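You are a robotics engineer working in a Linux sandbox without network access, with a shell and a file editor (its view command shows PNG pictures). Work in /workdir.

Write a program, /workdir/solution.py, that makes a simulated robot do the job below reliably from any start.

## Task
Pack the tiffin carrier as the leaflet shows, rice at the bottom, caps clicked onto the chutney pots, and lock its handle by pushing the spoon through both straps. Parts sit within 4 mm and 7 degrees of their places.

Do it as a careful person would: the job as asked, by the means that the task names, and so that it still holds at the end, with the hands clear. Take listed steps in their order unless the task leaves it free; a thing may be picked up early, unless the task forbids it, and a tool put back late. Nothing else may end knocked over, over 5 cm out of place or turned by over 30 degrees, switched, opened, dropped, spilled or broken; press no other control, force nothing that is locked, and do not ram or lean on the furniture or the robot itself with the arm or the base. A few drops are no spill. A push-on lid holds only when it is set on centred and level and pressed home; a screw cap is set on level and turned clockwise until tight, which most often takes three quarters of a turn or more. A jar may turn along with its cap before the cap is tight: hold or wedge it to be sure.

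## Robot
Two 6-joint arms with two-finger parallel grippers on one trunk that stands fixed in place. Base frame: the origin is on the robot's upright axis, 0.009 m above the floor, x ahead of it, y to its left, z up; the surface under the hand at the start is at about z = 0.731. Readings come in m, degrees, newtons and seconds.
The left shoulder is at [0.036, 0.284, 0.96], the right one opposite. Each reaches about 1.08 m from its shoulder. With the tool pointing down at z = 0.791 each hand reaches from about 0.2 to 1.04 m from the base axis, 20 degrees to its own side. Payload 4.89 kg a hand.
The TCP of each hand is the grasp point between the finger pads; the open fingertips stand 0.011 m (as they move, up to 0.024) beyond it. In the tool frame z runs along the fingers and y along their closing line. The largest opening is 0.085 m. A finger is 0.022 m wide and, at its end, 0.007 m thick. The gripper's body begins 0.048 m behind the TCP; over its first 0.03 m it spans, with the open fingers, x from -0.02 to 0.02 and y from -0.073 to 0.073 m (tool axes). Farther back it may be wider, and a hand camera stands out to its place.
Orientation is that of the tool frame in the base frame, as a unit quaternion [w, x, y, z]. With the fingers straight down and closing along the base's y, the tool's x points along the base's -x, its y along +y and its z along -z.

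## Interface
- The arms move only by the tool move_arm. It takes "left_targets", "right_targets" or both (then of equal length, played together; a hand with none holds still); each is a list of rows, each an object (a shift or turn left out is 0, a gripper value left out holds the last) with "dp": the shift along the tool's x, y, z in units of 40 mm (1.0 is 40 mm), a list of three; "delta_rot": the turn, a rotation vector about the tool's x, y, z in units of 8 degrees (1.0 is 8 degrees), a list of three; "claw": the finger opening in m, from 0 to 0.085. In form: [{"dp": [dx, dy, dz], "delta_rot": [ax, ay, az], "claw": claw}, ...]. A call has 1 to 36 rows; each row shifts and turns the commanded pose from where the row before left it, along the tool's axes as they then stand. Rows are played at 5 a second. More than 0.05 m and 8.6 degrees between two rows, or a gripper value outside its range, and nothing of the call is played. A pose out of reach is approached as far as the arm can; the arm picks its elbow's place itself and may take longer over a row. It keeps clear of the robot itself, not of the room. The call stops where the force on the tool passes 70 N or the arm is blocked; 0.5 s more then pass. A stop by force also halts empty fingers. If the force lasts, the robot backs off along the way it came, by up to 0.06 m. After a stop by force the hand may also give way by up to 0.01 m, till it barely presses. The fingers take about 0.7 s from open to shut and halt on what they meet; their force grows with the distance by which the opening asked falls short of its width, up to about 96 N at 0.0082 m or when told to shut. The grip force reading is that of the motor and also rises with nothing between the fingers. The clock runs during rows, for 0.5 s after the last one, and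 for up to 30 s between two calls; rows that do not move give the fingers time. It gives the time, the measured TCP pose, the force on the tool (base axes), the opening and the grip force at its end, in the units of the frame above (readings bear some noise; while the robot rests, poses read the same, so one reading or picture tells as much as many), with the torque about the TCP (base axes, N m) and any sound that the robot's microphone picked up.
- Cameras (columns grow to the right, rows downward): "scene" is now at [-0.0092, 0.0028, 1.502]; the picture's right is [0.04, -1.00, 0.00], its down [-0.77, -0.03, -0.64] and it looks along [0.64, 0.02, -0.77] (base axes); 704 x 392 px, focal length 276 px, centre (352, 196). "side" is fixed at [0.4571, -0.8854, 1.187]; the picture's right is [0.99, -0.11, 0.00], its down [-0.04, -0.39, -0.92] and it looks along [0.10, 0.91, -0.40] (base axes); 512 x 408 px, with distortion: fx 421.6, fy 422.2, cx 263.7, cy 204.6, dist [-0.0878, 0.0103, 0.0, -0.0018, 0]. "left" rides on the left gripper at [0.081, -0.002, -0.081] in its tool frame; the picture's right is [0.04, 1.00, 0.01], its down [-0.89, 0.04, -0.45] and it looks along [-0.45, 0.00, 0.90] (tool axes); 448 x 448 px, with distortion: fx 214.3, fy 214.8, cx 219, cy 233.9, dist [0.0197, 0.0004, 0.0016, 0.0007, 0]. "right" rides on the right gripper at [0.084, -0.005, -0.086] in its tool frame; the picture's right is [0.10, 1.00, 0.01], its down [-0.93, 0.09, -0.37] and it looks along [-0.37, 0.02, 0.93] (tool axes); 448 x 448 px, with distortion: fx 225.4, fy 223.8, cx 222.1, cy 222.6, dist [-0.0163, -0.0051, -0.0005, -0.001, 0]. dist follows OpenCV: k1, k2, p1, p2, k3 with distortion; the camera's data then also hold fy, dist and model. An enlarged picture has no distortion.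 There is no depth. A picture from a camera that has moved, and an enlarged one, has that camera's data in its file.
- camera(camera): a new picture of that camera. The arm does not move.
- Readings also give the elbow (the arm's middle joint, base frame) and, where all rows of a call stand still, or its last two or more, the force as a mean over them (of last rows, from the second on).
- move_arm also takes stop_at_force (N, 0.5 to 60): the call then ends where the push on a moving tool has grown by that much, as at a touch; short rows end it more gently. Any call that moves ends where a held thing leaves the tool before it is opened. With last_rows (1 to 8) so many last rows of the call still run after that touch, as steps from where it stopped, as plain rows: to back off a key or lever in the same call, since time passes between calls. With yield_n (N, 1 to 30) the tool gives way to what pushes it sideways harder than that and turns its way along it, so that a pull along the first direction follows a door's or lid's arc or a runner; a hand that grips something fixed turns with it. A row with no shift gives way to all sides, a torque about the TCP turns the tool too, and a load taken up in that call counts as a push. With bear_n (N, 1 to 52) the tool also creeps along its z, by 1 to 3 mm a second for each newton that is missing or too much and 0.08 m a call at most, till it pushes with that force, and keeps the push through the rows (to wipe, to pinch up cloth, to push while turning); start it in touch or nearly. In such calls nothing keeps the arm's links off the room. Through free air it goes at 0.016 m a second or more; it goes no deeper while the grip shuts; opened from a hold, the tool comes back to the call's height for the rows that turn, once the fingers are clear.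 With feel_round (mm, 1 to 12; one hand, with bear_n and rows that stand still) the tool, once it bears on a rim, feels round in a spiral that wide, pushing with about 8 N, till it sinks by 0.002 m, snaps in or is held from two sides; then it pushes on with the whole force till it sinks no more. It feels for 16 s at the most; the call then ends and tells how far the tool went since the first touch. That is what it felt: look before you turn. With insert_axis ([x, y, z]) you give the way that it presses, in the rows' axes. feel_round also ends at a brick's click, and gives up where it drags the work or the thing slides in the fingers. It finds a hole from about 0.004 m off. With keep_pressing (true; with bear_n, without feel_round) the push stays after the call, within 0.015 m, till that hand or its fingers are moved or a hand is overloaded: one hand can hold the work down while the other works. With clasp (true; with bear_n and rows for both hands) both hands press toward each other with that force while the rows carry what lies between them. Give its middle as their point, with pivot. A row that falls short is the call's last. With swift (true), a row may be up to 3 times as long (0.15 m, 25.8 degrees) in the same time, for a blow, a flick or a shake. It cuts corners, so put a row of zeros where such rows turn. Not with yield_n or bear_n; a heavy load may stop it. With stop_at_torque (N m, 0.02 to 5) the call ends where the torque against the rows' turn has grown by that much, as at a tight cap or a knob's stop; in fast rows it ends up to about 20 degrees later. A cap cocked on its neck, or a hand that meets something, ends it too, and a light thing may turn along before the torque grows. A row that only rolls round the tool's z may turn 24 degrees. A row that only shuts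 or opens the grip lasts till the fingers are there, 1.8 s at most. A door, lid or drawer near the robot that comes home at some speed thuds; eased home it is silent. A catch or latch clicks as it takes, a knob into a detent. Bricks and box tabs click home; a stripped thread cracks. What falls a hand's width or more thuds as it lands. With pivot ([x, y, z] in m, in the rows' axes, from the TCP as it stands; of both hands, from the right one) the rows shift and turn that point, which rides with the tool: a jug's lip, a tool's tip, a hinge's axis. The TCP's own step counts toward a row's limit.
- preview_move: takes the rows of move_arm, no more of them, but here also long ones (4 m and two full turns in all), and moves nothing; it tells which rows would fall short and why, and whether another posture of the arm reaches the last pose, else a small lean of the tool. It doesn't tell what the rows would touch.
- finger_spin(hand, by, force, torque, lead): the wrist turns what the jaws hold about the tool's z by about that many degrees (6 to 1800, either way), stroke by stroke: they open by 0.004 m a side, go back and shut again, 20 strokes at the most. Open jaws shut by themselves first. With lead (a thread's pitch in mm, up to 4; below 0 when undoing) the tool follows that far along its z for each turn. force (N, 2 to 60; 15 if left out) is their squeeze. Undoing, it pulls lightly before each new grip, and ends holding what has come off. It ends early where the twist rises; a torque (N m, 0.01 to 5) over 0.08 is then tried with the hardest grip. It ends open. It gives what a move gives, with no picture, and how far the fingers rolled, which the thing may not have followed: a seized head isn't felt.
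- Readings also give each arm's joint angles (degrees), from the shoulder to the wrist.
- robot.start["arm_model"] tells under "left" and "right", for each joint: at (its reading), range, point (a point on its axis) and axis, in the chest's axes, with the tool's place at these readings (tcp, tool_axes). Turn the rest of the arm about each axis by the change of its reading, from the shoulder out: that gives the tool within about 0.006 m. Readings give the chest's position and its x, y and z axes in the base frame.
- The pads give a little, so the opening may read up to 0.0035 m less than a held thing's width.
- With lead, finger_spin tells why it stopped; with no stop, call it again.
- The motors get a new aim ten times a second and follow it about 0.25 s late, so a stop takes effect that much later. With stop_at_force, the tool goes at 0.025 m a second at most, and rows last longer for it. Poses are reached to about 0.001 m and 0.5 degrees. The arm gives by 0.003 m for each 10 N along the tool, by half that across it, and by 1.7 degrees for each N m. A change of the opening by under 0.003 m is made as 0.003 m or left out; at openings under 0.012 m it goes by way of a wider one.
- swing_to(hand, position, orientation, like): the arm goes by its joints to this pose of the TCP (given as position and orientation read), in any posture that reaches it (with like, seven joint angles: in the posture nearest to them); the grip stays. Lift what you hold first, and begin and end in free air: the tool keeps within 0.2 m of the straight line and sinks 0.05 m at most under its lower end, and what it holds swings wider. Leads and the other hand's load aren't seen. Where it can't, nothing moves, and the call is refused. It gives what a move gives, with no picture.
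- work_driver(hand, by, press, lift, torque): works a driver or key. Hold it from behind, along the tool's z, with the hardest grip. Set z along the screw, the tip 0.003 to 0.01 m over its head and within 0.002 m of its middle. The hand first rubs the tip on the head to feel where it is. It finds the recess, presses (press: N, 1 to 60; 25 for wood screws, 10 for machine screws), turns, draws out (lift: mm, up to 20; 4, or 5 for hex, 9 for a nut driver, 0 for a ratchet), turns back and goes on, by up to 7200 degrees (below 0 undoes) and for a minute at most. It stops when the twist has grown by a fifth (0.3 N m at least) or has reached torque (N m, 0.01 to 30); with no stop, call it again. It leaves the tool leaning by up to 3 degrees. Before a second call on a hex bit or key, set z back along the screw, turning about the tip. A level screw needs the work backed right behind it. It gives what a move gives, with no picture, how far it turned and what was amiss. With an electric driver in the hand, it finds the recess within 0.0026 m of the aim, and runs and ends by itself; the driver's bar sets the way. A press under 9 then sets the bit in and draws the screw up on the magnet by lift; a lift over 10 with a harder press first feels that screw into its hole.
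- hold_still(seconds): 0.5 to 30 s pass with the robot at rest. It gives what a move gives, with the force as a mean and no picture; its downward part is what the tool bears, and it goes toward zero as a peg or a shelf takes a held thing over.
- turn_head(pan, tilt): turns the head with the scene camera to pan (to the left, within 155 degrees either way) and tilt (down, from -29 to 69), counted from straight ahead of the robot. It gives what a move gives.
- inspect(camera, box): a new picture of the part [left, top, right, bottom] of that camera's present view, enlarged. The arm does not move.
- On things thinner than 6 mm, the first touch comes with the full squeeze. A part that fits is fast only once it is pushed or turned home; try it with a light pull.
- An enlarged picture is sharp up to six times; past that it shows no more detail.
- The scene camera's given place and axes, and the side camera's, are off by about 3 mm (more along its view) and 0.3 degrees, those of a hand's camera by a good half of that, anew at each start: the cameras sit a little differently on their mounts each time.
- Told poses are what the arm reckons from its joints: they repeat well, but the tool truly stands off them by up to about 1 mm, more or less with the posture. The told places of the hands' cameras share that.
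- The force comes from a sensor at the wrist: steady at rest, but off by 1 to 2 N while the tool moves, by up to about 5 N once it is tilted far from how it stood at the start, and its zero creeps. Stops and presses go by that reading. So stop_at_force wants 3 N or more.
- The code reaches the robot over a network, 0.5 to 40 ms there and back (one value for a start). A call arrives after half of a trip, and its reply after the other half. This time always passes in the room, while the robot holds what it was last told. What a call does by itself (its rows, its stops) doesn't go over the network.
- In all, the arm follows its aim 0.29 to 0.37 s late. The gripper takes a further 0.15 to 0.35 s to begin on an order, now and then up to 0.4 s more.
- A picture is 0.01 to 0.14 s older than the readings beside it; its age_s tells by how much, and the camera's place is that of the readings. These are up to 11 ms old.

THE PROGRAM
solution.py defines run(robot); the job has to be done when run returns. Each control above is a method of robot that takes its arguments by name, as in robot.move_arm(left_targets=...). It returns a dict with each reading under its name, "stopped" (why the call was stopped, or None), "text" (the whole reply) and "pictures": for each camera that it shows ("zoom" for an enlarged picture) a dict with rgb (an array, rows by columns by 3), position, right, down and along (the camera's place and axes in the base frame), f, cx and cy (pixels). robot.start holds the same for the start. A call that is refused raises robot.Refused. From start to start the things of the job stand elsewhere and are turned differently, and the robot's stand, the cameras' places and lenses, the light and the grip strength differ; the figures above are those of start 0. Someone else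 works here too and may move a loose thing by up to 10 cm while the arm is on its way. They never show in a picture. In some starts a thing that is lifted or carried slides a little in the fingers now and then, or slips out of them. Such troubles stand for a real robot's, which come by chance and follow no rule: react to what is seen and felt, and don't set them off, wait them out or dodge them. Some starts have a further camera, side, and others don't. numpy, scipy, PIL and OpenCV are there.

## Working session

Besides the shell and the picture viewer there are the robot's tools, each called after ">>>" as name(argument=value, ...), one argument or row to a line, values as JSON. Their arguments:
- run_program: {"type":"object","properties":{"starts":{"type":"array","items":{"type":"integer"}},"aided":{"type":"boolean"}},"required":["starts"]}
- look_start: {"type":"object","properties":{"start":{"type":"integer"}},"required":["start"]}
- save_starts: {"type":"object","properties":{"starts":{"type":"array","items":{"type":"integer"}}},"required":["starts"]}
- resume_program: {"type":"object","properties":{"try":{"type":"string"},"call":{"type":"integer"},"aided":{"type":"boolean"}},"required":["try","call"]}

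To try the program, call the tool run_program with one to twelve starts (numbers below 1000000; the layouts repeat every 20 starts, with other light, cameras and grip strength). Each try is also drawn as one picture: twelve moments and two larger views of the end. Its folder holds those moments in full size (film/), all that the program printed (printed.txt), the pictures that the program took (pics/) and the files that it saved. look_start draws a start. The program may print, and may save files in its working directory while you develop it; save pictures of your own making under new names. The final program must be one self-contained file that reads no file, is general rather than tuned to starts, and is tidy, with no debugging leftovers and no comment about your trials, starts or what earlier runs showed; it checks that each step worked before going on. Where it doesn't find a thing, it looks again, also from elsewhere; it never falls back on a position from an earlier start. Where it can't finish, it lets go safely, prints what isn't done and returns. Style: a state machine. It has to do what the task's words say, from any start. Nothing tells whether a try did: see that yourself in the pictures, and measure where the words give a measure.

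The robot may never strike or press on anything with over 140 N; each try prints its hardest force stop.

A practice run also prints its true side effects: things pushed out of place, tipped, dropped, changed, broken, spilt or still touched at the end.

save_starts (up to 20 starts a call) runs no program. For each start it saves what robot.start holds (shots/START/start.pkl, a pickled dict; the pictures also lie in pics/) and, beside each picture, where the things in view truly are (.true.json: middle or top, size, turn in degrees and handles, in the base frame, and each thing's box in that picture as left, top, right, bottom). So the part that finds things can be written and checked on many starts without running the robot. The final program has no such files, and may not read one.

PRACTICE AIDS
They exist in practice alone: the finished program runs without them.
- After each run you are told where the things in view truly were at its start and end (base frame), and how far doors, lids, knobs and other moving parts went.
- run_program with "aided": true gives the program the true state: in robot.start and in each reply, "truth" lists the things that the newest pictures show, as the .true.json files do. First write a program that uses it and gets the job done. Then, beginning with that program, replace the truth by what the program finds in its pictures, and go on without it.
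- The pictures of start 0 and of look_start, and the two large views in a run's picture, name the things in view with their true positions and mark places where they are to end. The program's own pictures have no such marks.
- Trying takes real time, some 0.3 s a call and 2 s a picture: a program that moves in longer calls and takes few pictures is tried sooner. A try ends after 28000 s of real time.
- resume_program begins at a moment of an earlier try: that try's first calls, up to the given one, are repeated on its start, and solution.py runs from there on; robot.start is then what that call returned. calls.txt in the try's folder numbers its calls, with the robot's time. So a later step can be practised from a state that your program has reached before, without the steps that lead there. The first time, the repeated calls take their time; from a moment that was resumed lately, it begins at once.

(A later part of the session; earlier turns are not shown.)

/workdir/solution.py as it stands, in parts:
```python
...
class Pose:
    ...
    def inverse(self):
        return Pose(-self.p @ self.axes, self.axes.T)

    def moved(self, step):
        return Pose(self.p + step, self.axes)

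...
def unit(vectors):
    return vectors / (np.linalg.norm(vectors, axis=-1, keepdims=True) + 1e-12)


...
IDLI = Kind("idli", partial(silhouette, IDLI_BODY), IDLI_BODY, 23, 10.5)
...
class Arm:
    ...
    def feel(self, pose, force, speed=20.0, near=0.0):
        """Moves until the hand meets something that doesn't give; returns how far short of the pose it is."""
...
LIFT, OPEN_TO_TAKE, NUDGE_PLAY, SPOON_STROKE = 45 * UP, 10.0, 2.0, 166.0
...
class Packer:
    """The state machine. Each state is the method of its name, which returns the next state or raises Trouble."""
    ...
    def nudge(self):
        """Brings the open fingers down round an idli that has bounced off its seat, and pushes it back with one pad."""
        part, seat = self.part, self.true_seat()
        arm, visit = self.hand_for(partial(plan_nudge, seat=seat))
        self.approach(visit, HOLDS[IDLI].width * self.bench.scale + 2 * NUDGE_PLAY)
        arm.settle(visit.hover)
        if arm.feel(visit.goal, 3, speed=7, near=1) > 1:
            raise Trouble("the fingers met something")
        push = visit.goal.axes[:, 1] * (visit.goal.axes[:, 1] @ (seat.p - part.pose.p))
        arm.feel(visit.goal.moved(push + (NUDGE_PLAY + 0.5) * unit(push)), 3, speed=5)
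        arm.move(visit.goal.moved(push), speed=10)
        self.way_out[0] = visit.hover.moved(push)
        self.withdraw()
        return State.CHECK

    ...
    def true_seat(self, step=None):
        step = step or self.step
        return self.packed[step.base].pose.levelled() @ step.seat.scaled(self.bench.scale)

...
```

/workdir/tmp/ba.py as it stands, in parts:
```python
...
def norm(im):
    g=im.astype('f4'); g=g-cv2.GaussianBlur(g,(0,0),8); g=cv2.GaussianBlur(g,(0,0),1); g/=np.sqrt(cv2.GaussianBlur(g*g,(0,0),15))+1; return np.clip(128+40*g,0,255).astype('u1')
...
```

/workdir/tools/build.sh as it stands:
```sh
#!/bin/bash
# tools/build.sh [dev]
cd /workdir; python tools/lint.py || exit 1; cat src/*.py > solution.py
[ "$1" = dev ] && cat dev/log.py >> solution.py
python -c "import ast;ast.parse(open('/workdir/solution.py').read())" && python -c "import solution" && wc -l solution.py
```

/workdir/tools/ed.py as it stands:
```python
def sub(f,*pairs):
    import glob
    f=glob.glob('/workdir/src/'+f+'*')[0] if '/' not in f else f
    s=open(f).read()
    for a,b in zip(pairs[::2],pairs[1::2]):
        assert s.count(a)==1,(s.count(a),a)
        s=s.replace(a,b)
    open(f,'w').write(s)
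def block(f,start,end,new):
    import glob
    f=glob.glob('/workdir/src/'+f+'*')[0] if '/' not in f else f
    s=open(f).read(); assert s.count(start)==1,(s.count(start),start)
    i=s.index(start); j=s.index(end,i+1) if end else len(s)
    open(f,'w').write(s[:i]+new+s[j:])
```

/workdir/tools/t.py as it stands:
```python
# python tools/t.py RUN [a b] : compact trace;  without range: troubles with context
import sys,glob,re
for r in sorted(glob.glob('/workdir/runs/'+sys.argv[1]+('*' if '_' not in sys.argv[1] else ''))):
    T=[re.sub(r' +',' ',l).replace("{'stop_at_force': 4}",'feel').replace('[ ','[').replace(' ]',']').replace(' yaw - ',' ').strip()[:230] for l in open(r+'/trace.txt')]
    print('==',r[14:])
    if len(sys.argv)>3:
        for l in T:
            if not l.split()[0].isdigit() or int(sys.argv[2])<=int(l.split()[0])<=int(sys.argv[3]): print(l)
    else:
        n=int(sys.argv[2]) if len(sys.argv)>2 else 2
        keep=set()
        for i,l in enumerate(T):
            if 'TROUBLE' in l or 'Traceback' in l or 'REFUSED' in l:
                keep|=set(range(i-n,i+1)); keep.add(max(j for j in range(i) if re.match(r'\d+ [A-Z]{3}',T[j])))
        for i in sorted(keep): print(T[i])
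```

>>> resume_program(
  try="052_start162",
  call=274,
  aided=true,
)

```text
start 162: the program ran to its end; ended at 581 s after 27 calls; force stops 0; side effects: none; picture: runs/053_start162/film.png
truly, at the start (base frame, m): lemon rice tin middle [0.495, 0.153, 0.768], turned 82.0 degrees; quartered tiffin tin middle [0.475, -0.233, 0.768], turned 64.0 degrees; green lined tiffin tin middle [0.668, 0.16, 0.768], turned 144.0 degrees; small idli middle [0.442, 0.345, 0.756], turned -31.0 degrees; small idli middle [0.527, 0.361, 0.75], turned -15.0 degrees; small idli middle [0.635, 0.369, 0.745], turned -146.0 degrees; small idli middle [0.727, 0.318, 0.756], turned 69.0 degrees; chutney pot middle [0.439, -0.348, 0.759], turned 17.0 degrees; laddu middle [0.58, 0.091, 0.761], turned 0.0 degrees; chutney pot middle [0.579, -0.336, 0.759], turned -58.0 degrees; laddu middle [0.573, -0.129, 0.761], turned -75.0 degrees; tiffin lid middle [0.642, -0.212, 0.754], turned -21.0 degrees; tiffin carrier handle middle [0.517, -0.04, 0.772], turned 105.0 degrees; long locking spoon middle [0.45, -0.019, 0.758], turned -93.0 degrees; blue pot cap middle [0.52, -0.345, 0.751], turned 137.0 degrees; blue pot cap middle [0.774, -0.371, 0.739], turned -42.0 degrees
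truly, at the end (base frame, m): lemon rice tin middle [0.631, -0.031, 0.772], turned 87.0 degrees; quartered tiffin tin middle [0.632, -0.032, 0.815], turned 87.0 degrees; green lined tiffin tin middle [0.668, 0.16, 0.768], turned 144.0 degrees; small idli middle [0.654, -0.058, 0.806], turned 18.0 degrees; small idli middle [0.602, -0.055, 0.806], turned 147.0 degrees; small idli middle [0.658, -0.006, 0.806], turned 180.0 degrees; small idli middle [0.606, -0.004, 0.806], turned 140.0 degrees; chutney pot middle [0.439, -0.348, 0.759], turned 17.0 degrees; laddu middle [0.58, 0.091, 0.761], turned 0.0 degrees; chutney pot middle [0.579, -0.336, 0.759], turned -58.0 degrees; laddu middle [0.573, -0.129, 0.761], turned -75.0 degrees; tiffin lid middle [0.642, -0.212, 0.754], turned -21.0 degrees; tiffin carrier handle middle [0.517, -0.04, 0.772], turned 105.0 degrees; long locking spoon middle [0.45, -0.019, 0.758], turned -93.0 degrees; blue pot cap middle [0.52, -0.345, 0.751], turned 137.0 degrees; blue pot cap middle [0.774, -0.371, 0.739], turned -42.0 degrees
idli 4: it doesn't sit right
The tiffin carrier is packed and locked.
real 29 s, cpu 3 s, calls 28
```

```bash
cd /workdir && python tools/t.py 053_start162 0 40 | cut -c1-200; python tools/f.py 053_start162 2 10; cat tools/f.py
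```

```text
== 053_start162
0 CHECK idli 4
4 #0 remeasure quartered tin q 0.77 [631.5 -31.5 790.4] d [-0.4 -0.1 -0.4] yaw 86.8 tilt 0.0 | err [-0.5 0.5 -1.6] yaw -0.2 tilt* 0
4 #1 remeasure straps q 0.90 [631.5 -30.7 744.7] d [-0. -0.2 0.] yaw 87.2 tilt 0.0
4 #2 check idli q 0.67 [601.5 -53.6 794.9] d [-2.8 2.2 -0.] yaw -138.2 tilt 0.0 | err [0.5 0.4 -0.6] tilt* 0
4 !! TROUBLE it doesn't sit right
4 RECOVER idli 4
4 LOOK idli 4 left
9 #3 remeasure quartered tin q 0.80 [631.3 -32. 790.6] d [-0.2 -0.5 0.2] yaw 86.7 tilt 0.0 | err [-0.7 -0. -1.4] yaw -0.3 tilt* 0
9 #4 remeasure straps q 0.91 [631.2 -31. 744.7] d [-0.4 -0.3 0.] yaw 87.1 tilt 0.0
13 #5 look handle q 0.85 [516.5 -41. 745.5] d [0.8 -0.9 0.7] yaw 105.1 tilt 0.0 | err [-0.5 -1. 1.] yaw 0.1 tilt* 0
13 #6 look laddu q 0.92 [573.1 -129.3 744.3] d [1.4 -0.9 -0.4] yaw 0.0 tilt 0.0 | err [0.1 -0.3 -0.7] tilt* 0
13 #7 look idli q 0.67 [601.2 -54.2 795.1] d [0. -0.1 0.] yaw -138.3 tilt 0.0 | err [0.2 -0.2 -0.4] tilt* 0
13 PLAN idli 4
13 cost 1.09 [608.7 -51.3 831.4] yaw -138 pitch -22.2 roll 0.0 way [0. 0. 50.] cpu 0.0
13 NUDGE idli 4
16 r feel [604.4 -51.5 879.6] F [0.7, -1.0, 0.6] w 49.9 g 0.1
18 r {'stop_at_force': 3} [604.7 -51.1 830.] F [0.9, -0.8, 0.1] w 49.9 g 0.2
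19 r {'stop_at_force': 3} [608.7 -55.1 830.3] F [-0.3, -0.7, 0.2] w 49.9 g 0.1
22 CHECK idli 4
26 #8 remeasure quartered tin q 0.76 [630.9 -32. 790.3] d [-0.3 -0. -0.2] yaw 86.7 tilt 0.0 | err [-1.1 -0. -1.7] yaw -0.3 tilt* 0
26 #9 remeasure straps q 0.88 [631.1 -31. 744.7] d [-0.1 0. 0.] yaw 87.1 tilt 0.0
26 #10 check idli q 0.81 [601.3 -55.3 794.8] d [-2.4 1. -0.] yaw -138.3 tilt 0.0 | err [-0.7 -0.3 -0.7] tilt* 0
26 FINISH None
# python tools/f.py RUN n n n ...   overlay of fits -> tmp/a.png
import sys; sys.path.insert(0,'/workdir/tools')
from d import *
L=runlog(sys.argv[1]); ims=[]; k=1; cols=3
for a in sys.argv[2:]:
    if a[0]=='k': k=float(a[1:]); continue
    if a[0]=='c': cols=int(a[1:]); continue
    if '_' in a: L=runlog(a); continue
    if a[0]=='p':
        p=list(L[0][int(a[1:])][2]['pictures'].values())[0]; ims.append(label(cv2.resize(cv2.imdecode(p['rgb'],1)[...,::-1],None,fx=k,fy=k,interpolation=cv2.INTER_CUBIC),a)); continue
    kind,vs,g,p,s=fviews(L,int(a))
    for v in vs: ims.append(label(draw(v,kind,p,s,k),'#%s %s q%.2f'%(a,L[1][int(a)]['who'],L[1][int(a)]['quality'])))
sheet(ims,cols)
```

View /workdir/tmp/a.png

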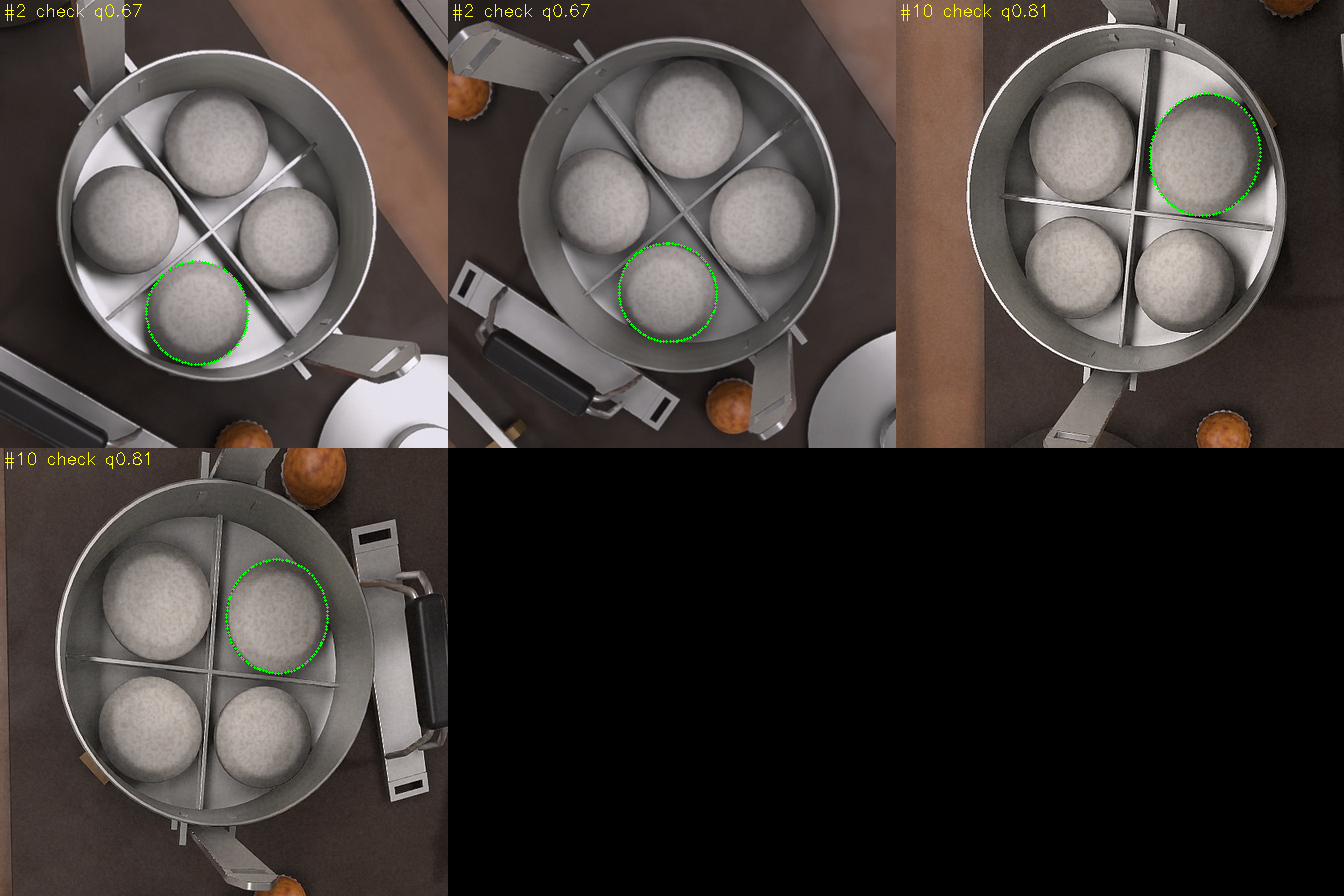

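```bash
cd /workdir && cat > tmp/p2.py <<'EOF'
import sys; sys.path.insert(0,'/workdir/tools')
from ed import *
sub('i_','''        arm.feel(visit.goal.moved(push + (NUDGE_PLAY + 0.5) * unit(push)), 3, speed=5)
''','''        slack = NUDGE_PLAY + 1.7    # the pad meets the idli above its widest
        arm.feel(visit.goal.moved(push + slack * unit(push)), 3, speed=5)
''')
EOF
python tmp/p2.py; cat > tmp/force_nudge.py <<'EOF'

_sr = Packer.sits_right
def _strict(self):
    if self.part.kind is IDLI and self.troubles < 2 and not getattr(self.part, "nudged", False):
        if 2.0 < np.linalg.norm((self.true_seat().inverse() @ self.part.pose).p): return False
    return _sr(self)
Packer.sits_right = _strict
_nd = Packer.nudge
def _nudge(self):
    self.part.nudged = True
    return _nd(self)
Packer.nudge = _nudge
EOF
bash tools/build.sh dev && cat tmp/force_nudge.py >> solution.py && python -c "import solution"
```

```text
2296 solution.py
```

>>> run_program(
  starts=[180,181,182,183,184,185,186,187,188,189],
  aided=true,
)

```text
start 180: the program ran to its end; ended at 1266 s after 663 calls; force stops 0; side effects: none; picture: runs/054_start180/film.png
truly, at the start (base frame, m): lemon rice tin middle [0.543, 0.198, 0.765], turned 90.0 degrees; quartered tiffin tin middle [0.547, -0.185, 0.765], turned 28.0 degrees; green lined tiffin tin middle [0.72, 0.209, 0.765], turned 128.0 degrees; small idli middle [0.508, -0.338, 0.753], turned -135.0 degrees; small idli middle [0.495, 0.426, 0.742], turned -145.0 degrees; small idli middle [0.628, 0.367, 0.753], turned -174.0 degrees; small idli middle [0.788, 0.385, 0.747], turned 50.0 degrees; chutney pot middle [0.68, 0.393, 0.756], turned 78.0 degrees; laddu middle [0.62, 0.148, 0.758], turned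 24.0 degrees; chutney pot middle [0.681, -0.281, 0.756], turned -163.0 degrees; laddu middle [0.646, -0.071, 0.758], turned -7.0 degrees; tiffin lid middle [0.711, -0.173, 0.751], turned -32.0 degrees; tiffin carrier handle middle [0.578, 0.012, 0.77], turned -68.0 degrees; long locking spoon middle [0.511, 0.021, 0.755], turned -88.0 degrees; blue pot cap middle [0.616, -0.292, 0.748], turned 21.0 degrees; blue pot cap middle [0.801, -0.325, 0.744], turned -16.0 degrees
truly, at the end (base frame, m): lemon rice tin middle [0.698, 0.032, 0.769], turned 91.0 degrees; quartered tiffin tin middle [0.699, 0.031, 0.812], turned 92.0 degrees; green lined tiffin tin middle [0.699, 0.033, 0.855], turned 92.0 degrees; small idli middle [0.671, 0.056, 0.804], turned -33.0 degrees; small idli middle [0.725, 0.058, 0.804], turned -175.0 degrees; small idli middle [0.725, 0.008, 0.804], turned -86.0 degrees; small idli middle [0.675, 0.004, 0.804], turned -54.0 degrees; chutney pot middle [0.667, 0.032, 0.849], turned 138.0 degrees; laddu middle [0.7, -0.007, 0.852], turned 11.0 degrees; chutney pot middle [0.731, 0.033, 0.849], turned -86.0 degrees; laddu middle [0.698, 0.073, 0.852], turned 70.0 degrees; tiffin lid middle [0.699, 0.034, 0.883], turned -15.0 degrees; tiffin carrier handle middle [0.698, 0.031, 0.92], turned 92.0 degrees; long locking spoon middle [0.698, 0.013, 0.898], turned -88.0 degrees; blue pot cap middle [0.731, 0.033, 0.862], turned -7.0 degrees; blue pot cap middle [0.667, 0.032, 0.862], turned 12.0 degrees
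The tiffin carrier is packed and locked.
real 1073 s, cpu 64 s, calls 664

start 181: the program ran to its end; ended at 1368 s after 743 calls; force stops 0; side effects: none; picture: runs/054_start181/film.png
truly, at the start (base frame, m): lemon rice tin middle [0.649, 0.208, 0.783], turned -71.0 degrees; quartered tiffin tin middle [0.457, 0.22, 0.783], turned -168.0 degrees; green lined tiffin tin middle [0.485, -0.179, 0.783], turned 122.0 degrees; small idli middle [0.61, -0.339, 0.77], turned -23.0 degrees; small idli middle [0.51, 0.431, 0.758], turned -25.0 degrees; small idli middle [0.425, 0.417, 0.761], turned 83.0 degrees; small idli middle [0.656, 0.356, 0.77], turned -153.0 degrees; chutney pot middle [0.426, -0.288, 0.773], turned 44.0 degrees; laddu middle [0.459, 0.322, 0.775], turned 148.0 degrees; chutney pot middle [0.406, 0.328, 0.773], turned -51.0 degrees; laddu middle [0.55, -0.11, 0.775], turned 137.0 degrees; tiffin lid middle [0.648, -0.151, 0.768], turned -67.0 degrees; tiffin carrier handle middle [0.503, 0.027, 0.787], turned 101.0 degrees; long locking spoon middle [0.434, 0.004, 0.772], turned -87.0 degrees; blue pot cap middle [0.526, -0.343, 0.764], turned 69.0 degrees; blue pot cap middle [0.758, -0.3, 0.759], turned 166.0 degrees
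truly, at the end (base frame, m): lemon rice tin middle [0.626, 0.018, 0.787], turned -88.0 degrees; quartered tiffin tin middle [0.628, 0.018, 0.831], turned -88.0 degrees; green lined tiffin tin middle [0.627, 0.018, 0.876], turned 92.0 degrees; small idli middle [0.652, 0.044, 0.823], turned -168.0 degrees; small idli middle [0.655, -0.006, 0.823], turned -27.0 degrees; small idli middle [0.602, -0.009, 0.823], turned -147.0 degrees; small idli middle [0.602, 0.042, 0.823], turned 16.0 degrees; chutney pot middle [0.66, 0.021, 0.87], turned 137.0 degrees; laddu middle [0.627, 0.059, 0.873], turned 150.0 degrees; chutney pot middle [0.594, 0.016, 0.87], turned -19.0 degrees; tiffin lid middle [0.627, 0.018, 0.906], turned -50.0 degrees; tiffin carrier handle middle [0.627, 0.018, 0.944], turned 92.0 degrees; long locking spoon middle [0.628, 0.002, 0.921], turned -88.0 degrees; blue pot cap middle [0.66, 0.021, 0.884], turned 86.0 degrees; blue pot cap middle [0.594, 0.016, 0.884], turned 166.0 degrees
idli 1: it doesn't sit right
idli 2: it doesn't sit right
idli 3: it doesn't sit right
idli 3: no hand can get at it
The tiffin carrier is packed and locked.
real 1184 s, cpu 67 s, calls 744

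start 182: the program ran to its end; ended at 1216 s after 662 calls; force stops 0; side effects: none; picture: runs/054_start182/film.png
truly, at the start (base frame, m): lemon rice tin middle [0.495, 0.153, 0.768], turned 82.0 degrees; quartered tiffin tin middle [0.476, -0.233, 0.768], turned 64.0 degrees; green lined tiffin tin middle [0.668, 0.16, 0.768], turned 144.0 degrees; small idli middle [0.442, 0.346, 0.756], turned -31.0 degrees; small idli middle [0.527, 0.362, 0.75], turned -15.0 degrees; small idli middle [0.635, 0.369, 0.745], turned -146.0 degrees; small idli middle [0.727, 0.318, 0.756], turned 69.0 degrees; chutney pot middle [0.439, -0.348, 0.759], turned 17.0 degrees; laddu middle [0.58, 0.091, 0.761], turned 0.0 degrees; chutney pot middle [0.579, -0.336, 0.759], turned -58.0 degrees; laddu middle [0.573, -0.128, 0.761], turned -75.0 degrees; tiffin lid middle [0.642, -0.212, 0.754], turned -21.0 degrees; tiffin carrier handle middle [0.517, -0.04, 0.772], turned 105.0 degrees; long locking spoon middle [0.45, -0.019, 0.758], turned -93.0 degrees; blue pot cap middle [0.52, -0.345, 0.751], turned 137.0 degrees; blue pot cap middle [0.774, -0.371, 0.739], turned -42.0 degrees
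truly, at the end (base frame, m): lemon rice tin middle [0.632, -0.03, 0.772], turned 87.0 degrees; quartered tiffin tin middle [0.632, -0.03, 0.815], turned 87.0 degrees; green lined tiffin tin middle [0.631, -0.028, 0.858], turned 87.0 degrees; small idli middle [0.659, -0.004, 0.806], turned 101.0 degrees; small idli middle [0.606, -0.054, 0.806], turned 154.0 degrees; small idli middle [0.656, -0.056, 0.806], turned -107.0 degrees; small idli middle [0.609, -0.002, 0.806], turned -93.0 degrees; chutney pot middle [0.662, -0.031, 0.852], turned -30.0 degrees; laddu middle [0.629, -0.068, 0.854], turned -3.0 degrees; chutney pot middle [0.6, -0.027, 0.852], turned -120.0 degrees; laddu middle [0.634, 0.011, 0.854], turned -78.0 degrees; tiffin lid middle [0.632, -0.029, 0.886], turned 21.0 degrees; tiffin carrier handle middle [0.633, -0.031, 0.922], turned 87.0 degrees; long locking spoon middle [0.631, -0.048, 0.9], turned -93.0 degrees; blue pot cap middle [0.6, -0.027, 0.865], turned 135.0 degrees; blue pot cap middle [0.662, -0.031, 0.865], turned -45.0 degrees
idli 3: it doesn't sit right
The tiffin carrier is packed and locked.
real 1048 s, cpu 62 s, calls 663

start 183: the program ran to its end; ended at 1283 s after 692 calls; force stops 0; side effects: none; picture: runs/054_start183/film.png
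truly, at the start (base frame, m): lemon rice tin middle [0.48, 0.201, 0.774], turned -151.0 degrees; quartered tiffin tin middle [0.641, 0.242, 0.774], turned -109.0 degrees; green lined tiffin tin middle [0.511, -0.198, 0.774], turned 35.0 degrees; small idli middle [0.659, -0.3, 0.761], turned 7.0 degrees; small idli middle [0.471, 0.419, 0.749], turned 97.0 degrees; small idli middle [0.584, 0.422, 0.754], turned 77.0 degrees; small idli middle [0.728, 0.39, 0.749], turned 34.0 degrees; chutney pot middle [0.461, -0.324, 0.764], turned 85.0 degrees; laddu middle [0.56, 0.111, 0.766], turned 169.0 degrees; chutney pot middle [0.406, 0.358, 0.764], turned 147.0 degrees; laddu middle [0.397, 0.034, 0.755], turned -111.0 degrees; tiffin lid middle [0.673, -0.174, 0.759], turned 82.0 degrees; tiffin carrier handle middle [0.508, 0.005, 0.778], turned -89.0 degrees; long locking spoon middle [0.462, 0.012, 0.763], turned -87.0 degrees; blue pot cap middle [0.574, -0.293, 0.756], turned 33.0 degrees; blue pot cap middle [0.797, -0.379, 0.744], turned -91.0 degrees
truly, at the end (base frame, m): lemon rice tin middle [0.643, 0.03, 0.777], turned -84.0 degrees; quartered tiffin tin middle [0.641, 0.03, 0.822], turned -84.0 degrees; green lined tiffin tin middle [0.641, 0.03, 0.866], turned 96.0 degrees; small idli middle [0.671, 0.007, 0.813], turned -17.0 degrees; small idli middle [0.666, 0.059, 0.813], turned 74.0 degrees; small idli middle [0.618, 0.001, 0.814], turned -117.0 degrees; small idli middle [0.612, 0.055, 0.814], turned -6.0 degrees; chutney pot middle [0.673, 0.032, 0.859], turned 44.0 degrees; laddu middle [0.638, 0.071, 0.862], turned -50.0 degrees; chutney pot middle [0.607, 0.027, 0.861], turned 33.0 degrees; laddu middle [0.645, -0.011, 0.862], turned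 -15.0 degrees; tiffin lid middle [0.64, 0.03, 0.894], turned 103.0 degrees; tiffin carrier handle middle [0.642, 0.032, 0.931], turned -85.0 degrees; long locking spoon middle [0.644, 0.012, 0.908], turned -85.0 degrees; blue pot cap middle [0.608, 0.027, 0.873], turned 68.0 degrees; blue pot cap middle [0.673, 0.032, 0.872], turned -71.0 degrees
idli 3: it doesn't sit right
green tin: it doesn't sit right
lid: it doesn't sit right
The tiffin carrier is packed and locked.
real 1154 s, cpu 65 s, calls 693

start 184: the program ran to its end; ended at 1359 s after 738 calls; force stops 0; side effects: none; picture: runs/054_start184/film.png
truly, at the start (base frame, m): lemon rice tin middle [0.57, 0.215, 0.777], turned -141.0 degrees; quartered tiffin tin middle [0.521, -0.196, 0.777], turned -20.0 degrees; green lined tiffin tin middle [0.747, 0.207, 0.777], turned -19.0 degrees; small idli middle [0.509, 0.352, 0.764], turned 118.0 degrees; small idli middle [0.636, 0.413, 0.757], turned 74.0 degrees; small idli middle [0.705, 0.381, 0.764], turned -6.0 degrees; small idli middle [0.821, 0.31, 0.764], turned -93.0 degrees; chutney pot middle [0.467, -0.305, 0.767], turned -5.0 degrees; laddu middle [0.584, 0.323, 0.769], turned 13.0 degrees; chutney pot middle [0.626, -0.362, 0.767], turned 163.0 degrees; laddu middle [0.614, -0.068, 0.769], turned -96.0 degrees; tiffin lid middle [0.687, -0.224, 0.762], turned -166.0 degrees; tiffin carrier handle middle [0.566, -0.007, 0.781], turned 74.0 degrees; long locking spoon middle [0.506, 0.026, 0.767], turned -91.0 degrees; blue pot cap middle [0.547, -0.303, 0.759], turned -21.0 degrees; blue pot cap middle [0.706, -0.359, 0.759], turned -122.0 degrees
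truly, at the end (base frame, m): lemon rice tin middle [0.699, 0.004, 0.781], turned -95.0 degrees; quartered tiffin tin middle [0.7, 0.005, 0.825], turned -95.0 degrees; green lined tiffin tin middle [0.7, 0.006, 0.869], turned -95.0 degrees; small idli middle [0.725, -0.025, 0.816], turned 156.0 degrees; small idli middle [0.672, -0.018, 0.816], turned -115.0 degrees; small idli middle [0.73, 0.03, 0.816], turned -61.0 degrees; small idli middle [0.677, 0.035, 0.816], turned -54.0 degrees; chutney pot middle [0.734, 0.002, 0.863], turned 95.0 degrees; laddu middle [0.696, -0.034, 0.866], turned -7.0 degrees; chutney pot middle [0.669, 0.009, 0.863], turned 113.0 degrees; laddu middle [0.704, 0.046, 0.866], turned -15.0 degrees; tiffin lid middle [0.702, 0.005, 0.899], turned -157.0 degrees; tiffin carrier handle middle [0.699, 0.003, 0.936], turned 84.0 degrees; long locking spoon middle [0.697, -0.016, 0.913], turned -96.0 degrees; blue pot cap middle [0.669, 0.009, 0.877], turned 34.0 degrees; blue pot cap middle [0.734, 0.002, 0.877], turned -65.0 degrees
idli 1: it doesn't sit right
idli 2: it doesn't sit right
pot 1: it has turned in the fingers
The tiffin carrier is packed and locked.
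real 1228 s, cpu 63 s, calls 739

start 185: the program ran to its end; ended at 1306 s after 684 calls; force stops 0; side effects: none; picture: runs/054_start185/film.png
truly, at the start (base frame, m): lemon rice tin middle [0.478, -0.23, 0.771], turned -167.0 degrees; quartered tiffin tin middle [0.69, 0.156, 0.771], turned -160.0 degrees; green lined tiffin tin middle [0.521, 0.187, 0.771], turned 151.0 degrees; small idli middle [0.46, 0.279, 0.758], turned -97.0 degrees; small idli middle [0.58, 0.381, 0.747], turned -86.0 degrees; small idli middle [0.65, 0.372, 0.747], turned 112.0 degrees; small idli middle [0.807, 0.287, 0.747], turned -111.0 degrees; chutney pot middle [0.434, -0.382, 0.761], turned 151.0 degrees; laddu middle [0.582, 0.078, 0.763], turned -25.0 degrees; chutney pot middle [0.593, -0.386, 0.761], turned 23.0 degrees; laddu middle [0.554, -0.15, 0.763], turned -151.0 degrees; tiffin lid middle [0.639, -0.237, 0.756], turned -1.0 degrees; tiffin carrier handle middle [0.509, -0.052, 0.775], turned 80.0 degrees; long locking spoon middle [0.464, -0.021, 0.761], turned -96.0 degrees; blue pot cap middle [0.5, -0.341, 0.753], turned -93.0 degrees; blue pot cap middle [0.766, -0.412, 0.741], turned -167.0 degrees
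truly, at the end (base frame, m): lemon rice tin middle [0.651, -0.039, 0.775], turned -97.0 degrees; quartered tiffin tin middle [0.651, -0.039, 0.819], turned -97.0 degrees; green lined tiffin tin middle [0.651, -0.039, 0.863], turned 83.0 degrees; small idli middle [0.672, -0.067, 0.81], turned -80.0 degrees; small idli middle [0.682, -0.016, 0.81], turned -136.0 degrees; small idli middle [0.628, -0.008, 0.81], turned 150.0 degrees; small idli middle [0.62, -0.061, 0.81], turned -83.0 degrees; chutney pot middle [0.618, -0.035, 0.857], turned -141.0 degrees; laddu middle [0.655, 0.001, 0.86], turned 146.0 degrees; chutney pot middle [0.683, -0.044, 0.857], turned 136.0 degrees; laddu middle [0.646, -0.078, 0.86], turned -70.0 degrees; tiffin lid middle [0.65, -0.039, 0.892], turned 22.0 degrees; tiffin carrier handle middle [0.651, -0.038, 0.929], turned 83.0 degrees; long locking spoon middle [0.648, -0.055, 0.907], turned -97.0 degrees; blue pot cap middle [0.618, -0.035, 0.87], turned -85.0 degrees; blue pot cap middle [0.683, -0.044, 0.87], turned 156.0 degrees
idli 4: it doesn't sit right
The tiffin carrier is packed and locked.
real 1107 s, cpu 63 s, calls 685

start 186: the program ran to its end; ended at 1293 s after 685 calls; force stops 0; side effects: none; picture: runs/054_start186/film.png
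truly, at the start (base frame, m): lemon rice tin middle [0.552, -0.161, 0.781], turned 86.0 degrees; quartered tiffin tin middle [0.733, 0.249, 0.781], turned -160.0 degrees; green lined tiffin tin middle [0.558, 0.243, 0.781], turned -35.0 degrees; small idli middle [0.631, 0.446, 0.756], turned 139.0 degrees; small idli middle [0.483, 0.35, 0.768], turned -149.0 degrees; small idli middle [0.787, 0.368, 0.768], turned -2.0 degrees; small idli middle [0.772, 0.446, 0.756], turned 103.0 degrees; chutney pot middle [0.516, -0.282, 0.771], turned 149.0 degrees; laddu middle [0.659, 0.115, 0.773], turned -91.0 degrees; chutney pot middle [0.695, -0.337, 0.771], turned 130.0 degrees; laddu middle [0.621, -0.072, 0.773], turned -172.0 degrees; tiffin lid middle [0.711, -0.177, 0.766], turned 114.0 degrees; tiffin carrier handle middle [0.591, 0.045, 0.785], turned 90.0 degrees; long locking spoon middle [0.516, 0.028, 0.77], turned -88.0 degrees; blue pot cap middle [0.589, -0.282, 0.763], turned 75.0 degrees; blue pot cap middle [0.896, -0.221, 0.751], turned 75.0 degrees
truly, at the end (base frame, m): lemon rice tin middle [0.711, 0.027, 0.785], turned 90.0 degrees; quartered tiffin tin middle [0.711, 0.029, 0.829], turned -91.0 degrees; green lined tiffin tin middle [0.712, 0.029, 0.873], turned -90.0 degrees; small idli middle [0.737, 0.056, 0.82], turned 109.0 degrees; small idli middle [0.736, 0.004, 0.82], turned -100.0 degrees; small idli middle [0.684, 0.001, 0.82], turned -109.0 degrees; small idli middle [0.684, 0.057, 0.82], turned -33.0 degrees; chutney pot middle [0.744, 0.028, 0.867], turned 104.0 degrees; laddu middle [0.712, -0.01, 0.87], turned -119.0 degrees; chutney pot middle [0.68, 0.029, 0.867], turned -155.0 degrees; laddu middle [0.712, 0.069,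 0.87], turned 171.0 degrees; tiffin lid middle [0.712, 0.029, 0.902], turned 144.0 degrees; tiffin carrier handle middle [0.711, 0.026, 0.94], turned 90.0 degrees; long locking spoon middle [0.71, 0.009, 0.917], turned -90.0 degrees; blue pot cap middle [0.68, 0.029, 0.88], turned 89.0 degrees; blue pot cap middle [0.744, 0.028, 0.88], turned 150.0 degrees
idli 1: it doesn't sit right
idli 3: it doesn't sit right
The tiffin carrier is packed and locked.
real 1087 s, cpu 64 s, calls 686

start 187: the program ran to its end; ended at 1364 s after 712 calls; force stops 0; side effects: none; picture: runs/054_start187/film.png
truly, at the start (base frame, m): lemon rice tin middle [0.668, 0.177, 0.772], turned 48.0 degrees; quartered tiffin tin middle [0.538, -0.248, 0.772], turned -88.0 degrees; green lined tiffin tin middle [0.5, 0.172, 0.772], turned 95.0 degrees; small idli middle [0.742, 0.369, 0.758], turned 52.0 degrees; small idli middle [0.607, 0.345, 0.758], turned -39.0 degrees; small idli middle [0.45, 0.336, 0.758], turned -90.0 degrees; small idli middle [0.496, -0.352, 0.758], turned 84.0 degrees; chutney pot middle [0.579, 0.293, 0.761], turned 8.0 degrees; laddu middle [0.584, 0.076, 0.764], turned -22.0 degrees; chutney pot middle [0.708, -0.352, 0.761], turned 81.0 degrees; laddu middle [0.61, -0.113, 0.764], turned 94.0 degrees; tiffin lid middle [0.721, -0.229, 0.756], turned -24.0 degrees; tiffin carrier handle middle [0.534, -0.027, 0.776], turned 109.0 degrees; long locking spoon middle [0.487, -0.035, 0.761], turned -82.0 degrees; blue pot cap middle [0.556, -0.379, 0.753], turned 20.0 degrees; blue pot cap middle [0.876, -0.273, 0.741], turned 13.0 degrees
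truly, at the end (base frame, m): lemon rice tin middle [0.681, -0.026, 0.776], turned 92.0 degrees; quartered tiffin tin middle [0.682, -0.025, 0.822], turned -89.0 degrees; green lined tiffin tin middle [0.681, -0.023, 0.867], turned 91.0 degrees; small idli middle [0.652, 0.003, 0.813], turned 84.0 degrees; small idli middle [0.653, -0.054, 0.813], turned 143.0 degrees; small idli middle [0.708, -0.05, 0.813], turned -125.0 degrees; small idli middle [0.709, 0.004, 0.813], turned -171.0 degrees; chutney pot middle [0.647, -0.023, 0.861], turned -79.0 degrees; laddu middle [0.681, -0.064, 0.864], turned -19.0 degrees; chutney pot middle [0.716, -0.022, 0.861], turned 122.0 degrees; laddu middle [0.68, 0.02, 0.864], turned 155.0 degrees; tiffin lid middle [0.681, -0.022, 0.898], turned -8.0 degrees; tiffin carrier handle middle [0.681, -0.025, 0.937], turned 92.0 degrees; long locking spoon middle [0.68, -0.044, 0.913], turned -88.0 degrees; blue pot cap middle [0.647, -0.023, 0.875], turned 66.0 degrees; blue pot cap middle [0.716, -0.022, 0.875], turned 119.0 degrees
idli 1: it doesn't sit right
idli 4: it doesn't sit right
pot 2: it has turned in the fingers
The tiffin carrier is packed and locked.
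real 1165 s, cpu 67 s, calls 713

start 188: the program ran to its end; ended at 1316 s after 689 calls; force stops 0; side effects: none; picture: runs/054_start188/film.png
truly, at the start (base frame, m): lemon rice tin middle [0.457, -0.111, 0.78], turned 111.0 degrees; quartered tiffin tin middle [0.419, 0.287, 0.78], turned -82.0 degrees; green lined tiffin tin middle [0.62, 0.332, 0.78], turned 129.0 degrees; small idli middle [0.437, 0.509, 0.756], turned -81.0 degrees; small idli middle [0.5, 0.474, 0.767], turned -115.0 degrees; small idli middle [0.616, 0.51, 0.759], turned -35.0 degrees; small idli middle [0.437, -0.269, 0.767], turned -30.0 degrees; chutney pot middle [0.421, 0.411, 0.77], turned 77.0 degrees; laddu middle [0.554, 0.204, 0.772], turned -47.0 degrees; chutney pot middle [0.625, -0.204, 0.77], turned -133.0 degrees; laddu middle [0.552, 0.009, 0.772], turned -86.0 degrees; tiffin lid middle [0.621, -0.068, 0.765], turned -53.0 degrees; tiffin carrier handle middle [0.471, 0.087, 0.784], turned -83.0 degrees; long locking spoon middle [0.417, 0.097, 0.77], turned -86.0 degrees; blue pot cap middle [0.505, -0.22, 0.762], turned -160.0 degrees; blue pot cap middle [0.69, -0.317, 0.751], turned -21.0 degrees
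truly, at the end (base frame, m): lemon rice tin middle [0.602, 0.113, 0.784], turned 93.0 degrees; quartered tiffin tin middle [0.603, 0.113, 0.827], turned -87.0 degrees; green lined tiffin tin middle [0.603, 0.111, 0.871], turned 93.0 degrees; small idli middle [0.628, 0.14, 0.819], turned -123.0 degrees; small idli middle [0.629, 0.088, 0.819], turned -86.0 degrees; small idli middle [0.577, 0.085, 0.819], turned 148.0 degrees; small idli middle [0.575, 0.138, 0.819], turned 92.0 degrees; chutney pot middle [0.57, 0.108, 0.865], turned 125.0 degrees; laddu middle [0.606, 0.072, 0.867], turned -76.0 degrees; chutney pot middle [0.634, 0.112, 0.865], turned -69.0 degrees; laddu middle [0.601, 0.152, 0.867], turned -96.0 degrees; tiffin lid middle [0.604, 0.111, 0.9], turned -65.0 degrees; tiffin carrier handle middle [0.603, 0.112, 0.936], turned -86.0 degrees; long locking spoon middle [0.603, 0.095, 0.914], turned -87.0 degrees; blue pot cap middle [0.57, 0.108, 0.878], turned -171.0 degrees; blue pot cap middle [0.634, 0.112, 0.878], turned -153.0 degrees
idli 4: it doesn't sit right
The tiffin carrier is packed and locked.
real 1138 s, cpu 63 s, calls 690

start 189: the program ran to its end; ended at 1381 s after 722 calls; force stops 0; side effects: none; picture: runs/054_start189/film.png
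truly, at the start (base frame, m): lemon rice tin middle [0.668, 0.2, 0.776], turned -122.0 degrees; quartered tiffin tin middle [0.61, -0.234, 0.776], turned 163.0 degrees; green lined tiffin tin middle [0.831, 0.16, 0.776], turned -172.0 degrees; small idli middle [0.639, 0.365, 0.762], turned 137.0 degrees; small idli middle [0.798, 0.281, 0.762], turned 35.0 degrees; small idli middle [0.751, 0.346, 0.762], turned 59.0 degrees; small idli middle [0.578, -0.34, 0.762], turned -49.0 degrees; chutney pot middle [0.88, 0.331, 0.765], turned 35.0 degrees; laddu middle [0.716, 0.071, 0.768], turned -99.0 degrees; chutney pot middle [0.731, -0.396, 0.765], turned -110.0 degrees; laddu middle [0.707, -0.125, 0.768], turned -119.0 degrees; tiffin lid middle [0.802, -0.258, 0.76], turned 147.0 degrees; tiffin carrier handle middle [0.668, 0.032, 0.78], turned -75.0 degrees; long locking spoon middle [0.601, -0.023, 0.765], turned -94.0 degrees; blue pot cap middle [0.643, -0.39, 0.757], turned 178.0 degrees; blue pot cap middle [0.926, -0.359, 0.745], turned 169.0 degrees
truly, at the end (base frame, m): lemon rice tin middle [0.804, -0.042, 0.78], turned -95.0 degrees; quartered tiffin tin middle [0.804, -0.043, 0.826], turned 85.0 degrees; green lined tiffin tin middle [0.803, -0.042, 0.871], turned -95.0 degrees; small idli middle [0.827, -0.072, 0.817], turned -137.0 degrees; small idli middle [0.834, -0.016, 0.817], turned -1.0 degrees; small idli middle [0.78, -0.012, 0.817], turned 143.0 degrees; small idli middle [0.773, -0.068, 0.817], turned 2.0 degrees; chutney pot middle [0.77, -0.039, 0.865], turned 140.0 degrees; laddu middle [0.799, -0.086, 0.868], turned 149.0 degrees; chutney pot middle [0.837, -0.047, 0.865], turned -176.0 degrees; laddu middle [0.807, 0.0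, 0.868], turned -21.0 degrees; tiffin lid middle [0.803, -0.043, 0.902], turned 156.0 degrees; tiffin carrier handle middle [0.803, -0.041, 0.94], turned -95.0 degrees; long locking spoon middle [0.802, -0.06, 0.917], turned -95.0 degrees; blue pot cap middle [0.77, -0.039, 0.879], turned -66.0 degrees; blue pot cap middle [0.837, -0.047, 0.879], turned 146.0 degrees
idli 1: it doesn't sit right
pot 2: it slipped
cap 2: it slipped
The tiffin carrier is packed and locked.
real 1164 s, cpu 65 s, calls 723
```

```bash
cd /workdir; python tools/e.py 054; for r in runs/054_*; do echo $r; grep -B6 -A14 "NUDGE" $r/trace.txt | grep -E "look idli|check idli|TOUCH|TROUBLE|NUDGE" | sed 's/  */ /g' | cut -c1-130; done
```

```text
054_start180 quar 1.4 idli 1.4/1.2/2.0/0.9 gree 1.4 pot 0.6/1.2 ladd 1.4/1.4 lid 2.2 hand 1.0 spoo 1.2
054_start181 quar 2.0 idli 2.8/2.3/0.9/2.8 gree 1.0 pot 1.8/0.9 ladd 1.5/1.6 lid 1.0 hand 1.0 spoo 1.8
054_start182 quar 0.0 idli 1.6/1.1/1.1/1.7 gree 2.2 pot 1.4/0.8 ladd 1.4/1.1 lid 1.0 hand 1.4 spoo 1.1
054_start183 quar 2.0 idli 1.2/1.6/0.4/1.6 gree 2.0 pot 1.4/2.1 ladd 2.1/1.8 lid 3.0 hand 2.2 spoo 2.8
054_start184 quar 1.4 idli 1.4/1.5/1.4/1.7 gree 2.2 pot 2.0/1.4 ladd 0.5/0.5 lid 3.2 hand 1.0 spoo 1.5
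054_start185 quar 0.0 idli 2.6/1.5/1.5/1.8 gree 0.0 pot 0.9/1.1 ladd 1.0/0.5 lid 1.0 hand 1.0 spoo 0.9
054_start186 quar 2.0 idli 1.4/2.4/1.8/1.2 gree 2.2 pot 1.1/0.5 ladd 1.0/0.0 lid 2.2 hand 1.0 spoo 1.1
054_start187 quar 1.4 idli 2.2/2.2/2.9/1.0 gree 3.0 pot 0.7/1.5 ladd 0.8/1.7 lid 4.0 hand 1.0 spoo 1.9
054_start188 quar 1.0 idli 0.6/1.6/1.2/0.4 gree 2.2 pot 1.7/1.2 ladd 1.0/1.7 lid 2.8 hand 1.4 spoo 1.2
054_start189 quar 1.0 idli 2.2/1.9/1.6/1.1 gree 1.0 pot 0.5/2.1 ladd 2.8/0.9 lid 1.4 hand 1.4 spoo 1.1
quartered tin 10 [1.4 2.  2.  2. ]
idli 40 [1.5 2.4 2.8 2.9]
green tin 10 [2.1 2.3 2.8 3. ]
pot 20 [1.2 2.  2.1 2.1]
laddu 20 [1.3 1.8 2.4 2.8]
lid 10 [2.2 3.2 3.8 4. ]
handle 10 [1.  1.5 2.  2.2]
spoon 10 [1.2 1.9 2.5 2.8]
runs/054_start180
runs/054_start181
 204 #36 look idli q 0.67 [654. -5.1 811.9] d [-0. 0.8 -0. ] yaw -42.6 tilt 0.0 | err [ 0. 0.9 -0.1] yaw - tilt* 0
 204 NUDGE idli 1 
 217 #39 check idli q 0.69 [653.4 -6.4 812.4] d [-0. 1.2 0. ] yaw -42.6 tilt 0.0 | err [ 0.4 -0.4 0.4] yaw - tilt* 0
 222 #41 look idli q 0.88 [ 609.7 -339.1 760.1] d [-2.5 0.4 0.5] yaw 0.0 tilt 0.0 | err [-0.3 -0.1 1.1] yaw - tilt* 0
 264 #53 look idli q 0.65 [649.7 44.5 810.8] d [-0.1 0. -0. ] yaw 47.3 tilt 0.0 | err [-0.3 0.5 -1.2] yaw - tilt* 0
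 264 NUDGE idli 2 
 277 #56 check idli q 0.67 [651.8 44.4 810.8] d [-1.6 -2. 0. ] yaw 47.2 tilt 0.0 | err [ 0.8 0.4 -1.2] yaw - tilt* 0
 281 #57 look idli q 0.89 [655.7 355.8 759.3] d [ 2.5 -0.1 -0.4] yaw 0.0 tilt 0.0 | err [-0.3 -0.2 0.3] yaw - tilt* 0
 319 #70 look idli q 0.68 [601.8 42.3 810.7] d [ 0.7 -0.3 0. ] yaw 137.2 tilt 0.0 | err [-0.2 0.3 -1.3] yaw - tilt* 0
 319 NUDGE idli 3 
 319 !! TROUBLE no hand can get at it
 327 #74 look idli q 0.62 [600.7 42.4 810.7] d [-1. 0.3 0. ] yaw 137.2 tilt 0.0 | err [-1.3 0.4 -1.3] yaw - tilt* 0
 331 #77 look idli q 0.88 [424.3 413.9 750.9] d [-0.1 -0.5 1. ] yaw 8.0 tilt 16.3 | err [-0.2 0. 0.4] yaw - tilt* 18
runs/054_start182
runs/054_start183
runs/054_start184
 182 #34 look idli q 0.68 [724.9 -23. 805. ] d [-0. 0.4 0. ] yaw -50.3 tilt 0.0 | err [-0.1 -0. -0. ] yaw - tilt* 0
 182 NUDGE idli 1 
 195 #37 check idli q 0.77 [723. -25. 805.5] d [ 0.5 -1.1 0. ] yaw -50.3 tilt 0.0 | err [-0. -0. 0.5] yaw - tilt* 0
 200 #38 look idli q 0.82 [704.4 380.6 754.7] d [-0.4 -0.1 0.4] yaw 0.0 tilt 0.0 | err [-0.6 -0.4 1.7] yaw - tilt* 0
 200 #39 look idli q 0.93 [635.6 408.3 747.9] d [ 1. -4.6 -6.3] yaw -4.6 tilt 22.8 | err [ 0.2 -0.4 1.1] yaw - tilt* 24
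 237 #51 look idli q 0.66 [727.3 30.8 805.5] d [-0.2 -0.1 0. ] yaw 40.2 tilt 0.0 | err [ 0.3 -0.2 0.5] yaw - tilt* 0
 237 NUDGE idli 2 
 250 #54 check idli q 0.75 [729.6 30.7 805.1] d [ 0.6 1.3 -0. ] yaw 39.3 tilt 0.0 | err [-0.4 0.7 0.1] yaw - tilt* 0
 254 #56 look idli q 0.84 [820.7 310.3 753.9] d [-0.9 0.2 -0.3] yaw 0.0 tilt 0.0 | err [-0.3 0.3 0.9] yaw - tilt* 0
runs/054_start185
 294 #65 look idli q 0.73 [619.3 -59.8 799.4] d [ 0. 0.2 -0. ] yaw -142.0 tilt 0.0 | err [0.3 0.2 0.4] yaw - tilt* 0
 294 NUDGE idli 4 
 300 r {'stop_at_force': 3} [624.3 -58.9 833.6] F [1.0, 0.0, 0.2] w 50.8 g 0.3 TOUCH 
 301 r {'stop_at_force': 3} [625.5 -60.8 834.4] F [1.0, -0.2, 0.0] w 50.8 g 0.4 TOUCH 
 309 #68 check idli q 0.80 [619.6 -61.5 799.7] d [-1.7 0.1 -0. ] yaw -142.1 tilt 0.0 | err [-0.4 0.5 0.7] yaw - tilt* 0
runs/054_start186
 186 #35 look idli q 0.72 [734.9 3.8 809.4] d [-0.1 0.4 -0. ] yaw -45.6 tilt 0.0 | err [-0.1 0.8 0.4] yaw - tilt* 0
 186 NUDGE idli 1 
 199 #38 check idli q 0.75 [735.1 3.1 809.3] d [-1. 1.9 -0. ] yaw -45.6 tilt 0.0 | err [0.1 0.1 0.3] yaw - tilt* 0
 205 #39 look idli q 0.88 [631. 446.4 746.8] d [ 9.2 5.2 -10.9] yaw 0.0 tilt 0.0 | err [0. 0.4 1.8] yaw - tilt* 0
runs/054_start187
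 186 #32 look idli q 0.70 [707.1 -49.9 800.9] d [ 0.1 -0.2 -0. ] yaw -43.6 tilt 0.0 | err [ 0.1 0.1 -0.6] yaw - tilt* 0
 186 NUDGE idli 1 
 199 #35 check idli q 0.75 [706.9 -49.9 801. ] d [-1.9 2.1 -0. ] yaw -43.6 tilt 0.0 | err [-0.1 0.1 -0.5] yaw - tilt* 0
 203 #37 look idli q 0.78 [ 496.4 -351.7 748.2] d [ 0.3 -0.1 -0.3] yaw 0.0 tilt 0.0 | err [0.4 0.3 1.7] yaw - tilt* 0
 315 #72 look idli q 0.70 [651.6 -52.8 800.8] d [-0.1 -0.2 -0. ] yaw -133.7 tilt 0.0 | err [ 0.6 0.2 -0.7] yaw - tilt* 0
 315 NUDGE idli 4 
 328 #75 check idli q 0.71 [652.9 -53.7 801.1] d [-1. -0.6 -0. ] yaw -133.7 tilt 0.0 | err [-0.1 1.3 -0.4] yaw - tilt* 0
runs/054_start188
 293 #68 look idli q 0.56 [574.2 86.1 807.9] d [ 1.5 0.7 -0. ] yaw -131.9 tilt 0.0 | err [ 1.2 0.1 -0.1] yaw - tilt* 0
 293 NUDGE idli 4 
 306 #71 check idli q 0.68 [575.5 84.1 808. ] d [-1.4 -0.3 -0. ] yaw -131.9 tilt 0.0 | err [0.5 0.1 0. ] yaw - tilt* 0
runs/054_start189
 182 #31 look idli q 0.64 [827.9 -70.8 804.7] d [ 0.2 0.6 -0. ] yaw -50.5 tilt 0.0 | err [-0.1 0.2 -0.8] yaw - tilt* 0
 182 NUDGE idli 1 
 195 #34 check idli q 0.69 [827.1 -72.5 805.3] d [-1.7 1. 0. ] yaw -50.6 tilt 0.0 | err [ 1.1 -0.5 -0.2] yaw - tilt* 0
 201 #37 look idli q 0.92 [798.1 280.4 751.6] d [1.4 0.6 0.4] yaw 0.0 tilt 0.0 | err [ 0.1 -0.6 1.1] yaw - tilt* 0
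 201 #38 look idli q 0.93 [750.5 345.4 751.6] d [1.5 0.9 0.5] yaw 0.0 tilt 0.0 | err [-0.5 -0.6 1.1] yaw - tilt* 0
```

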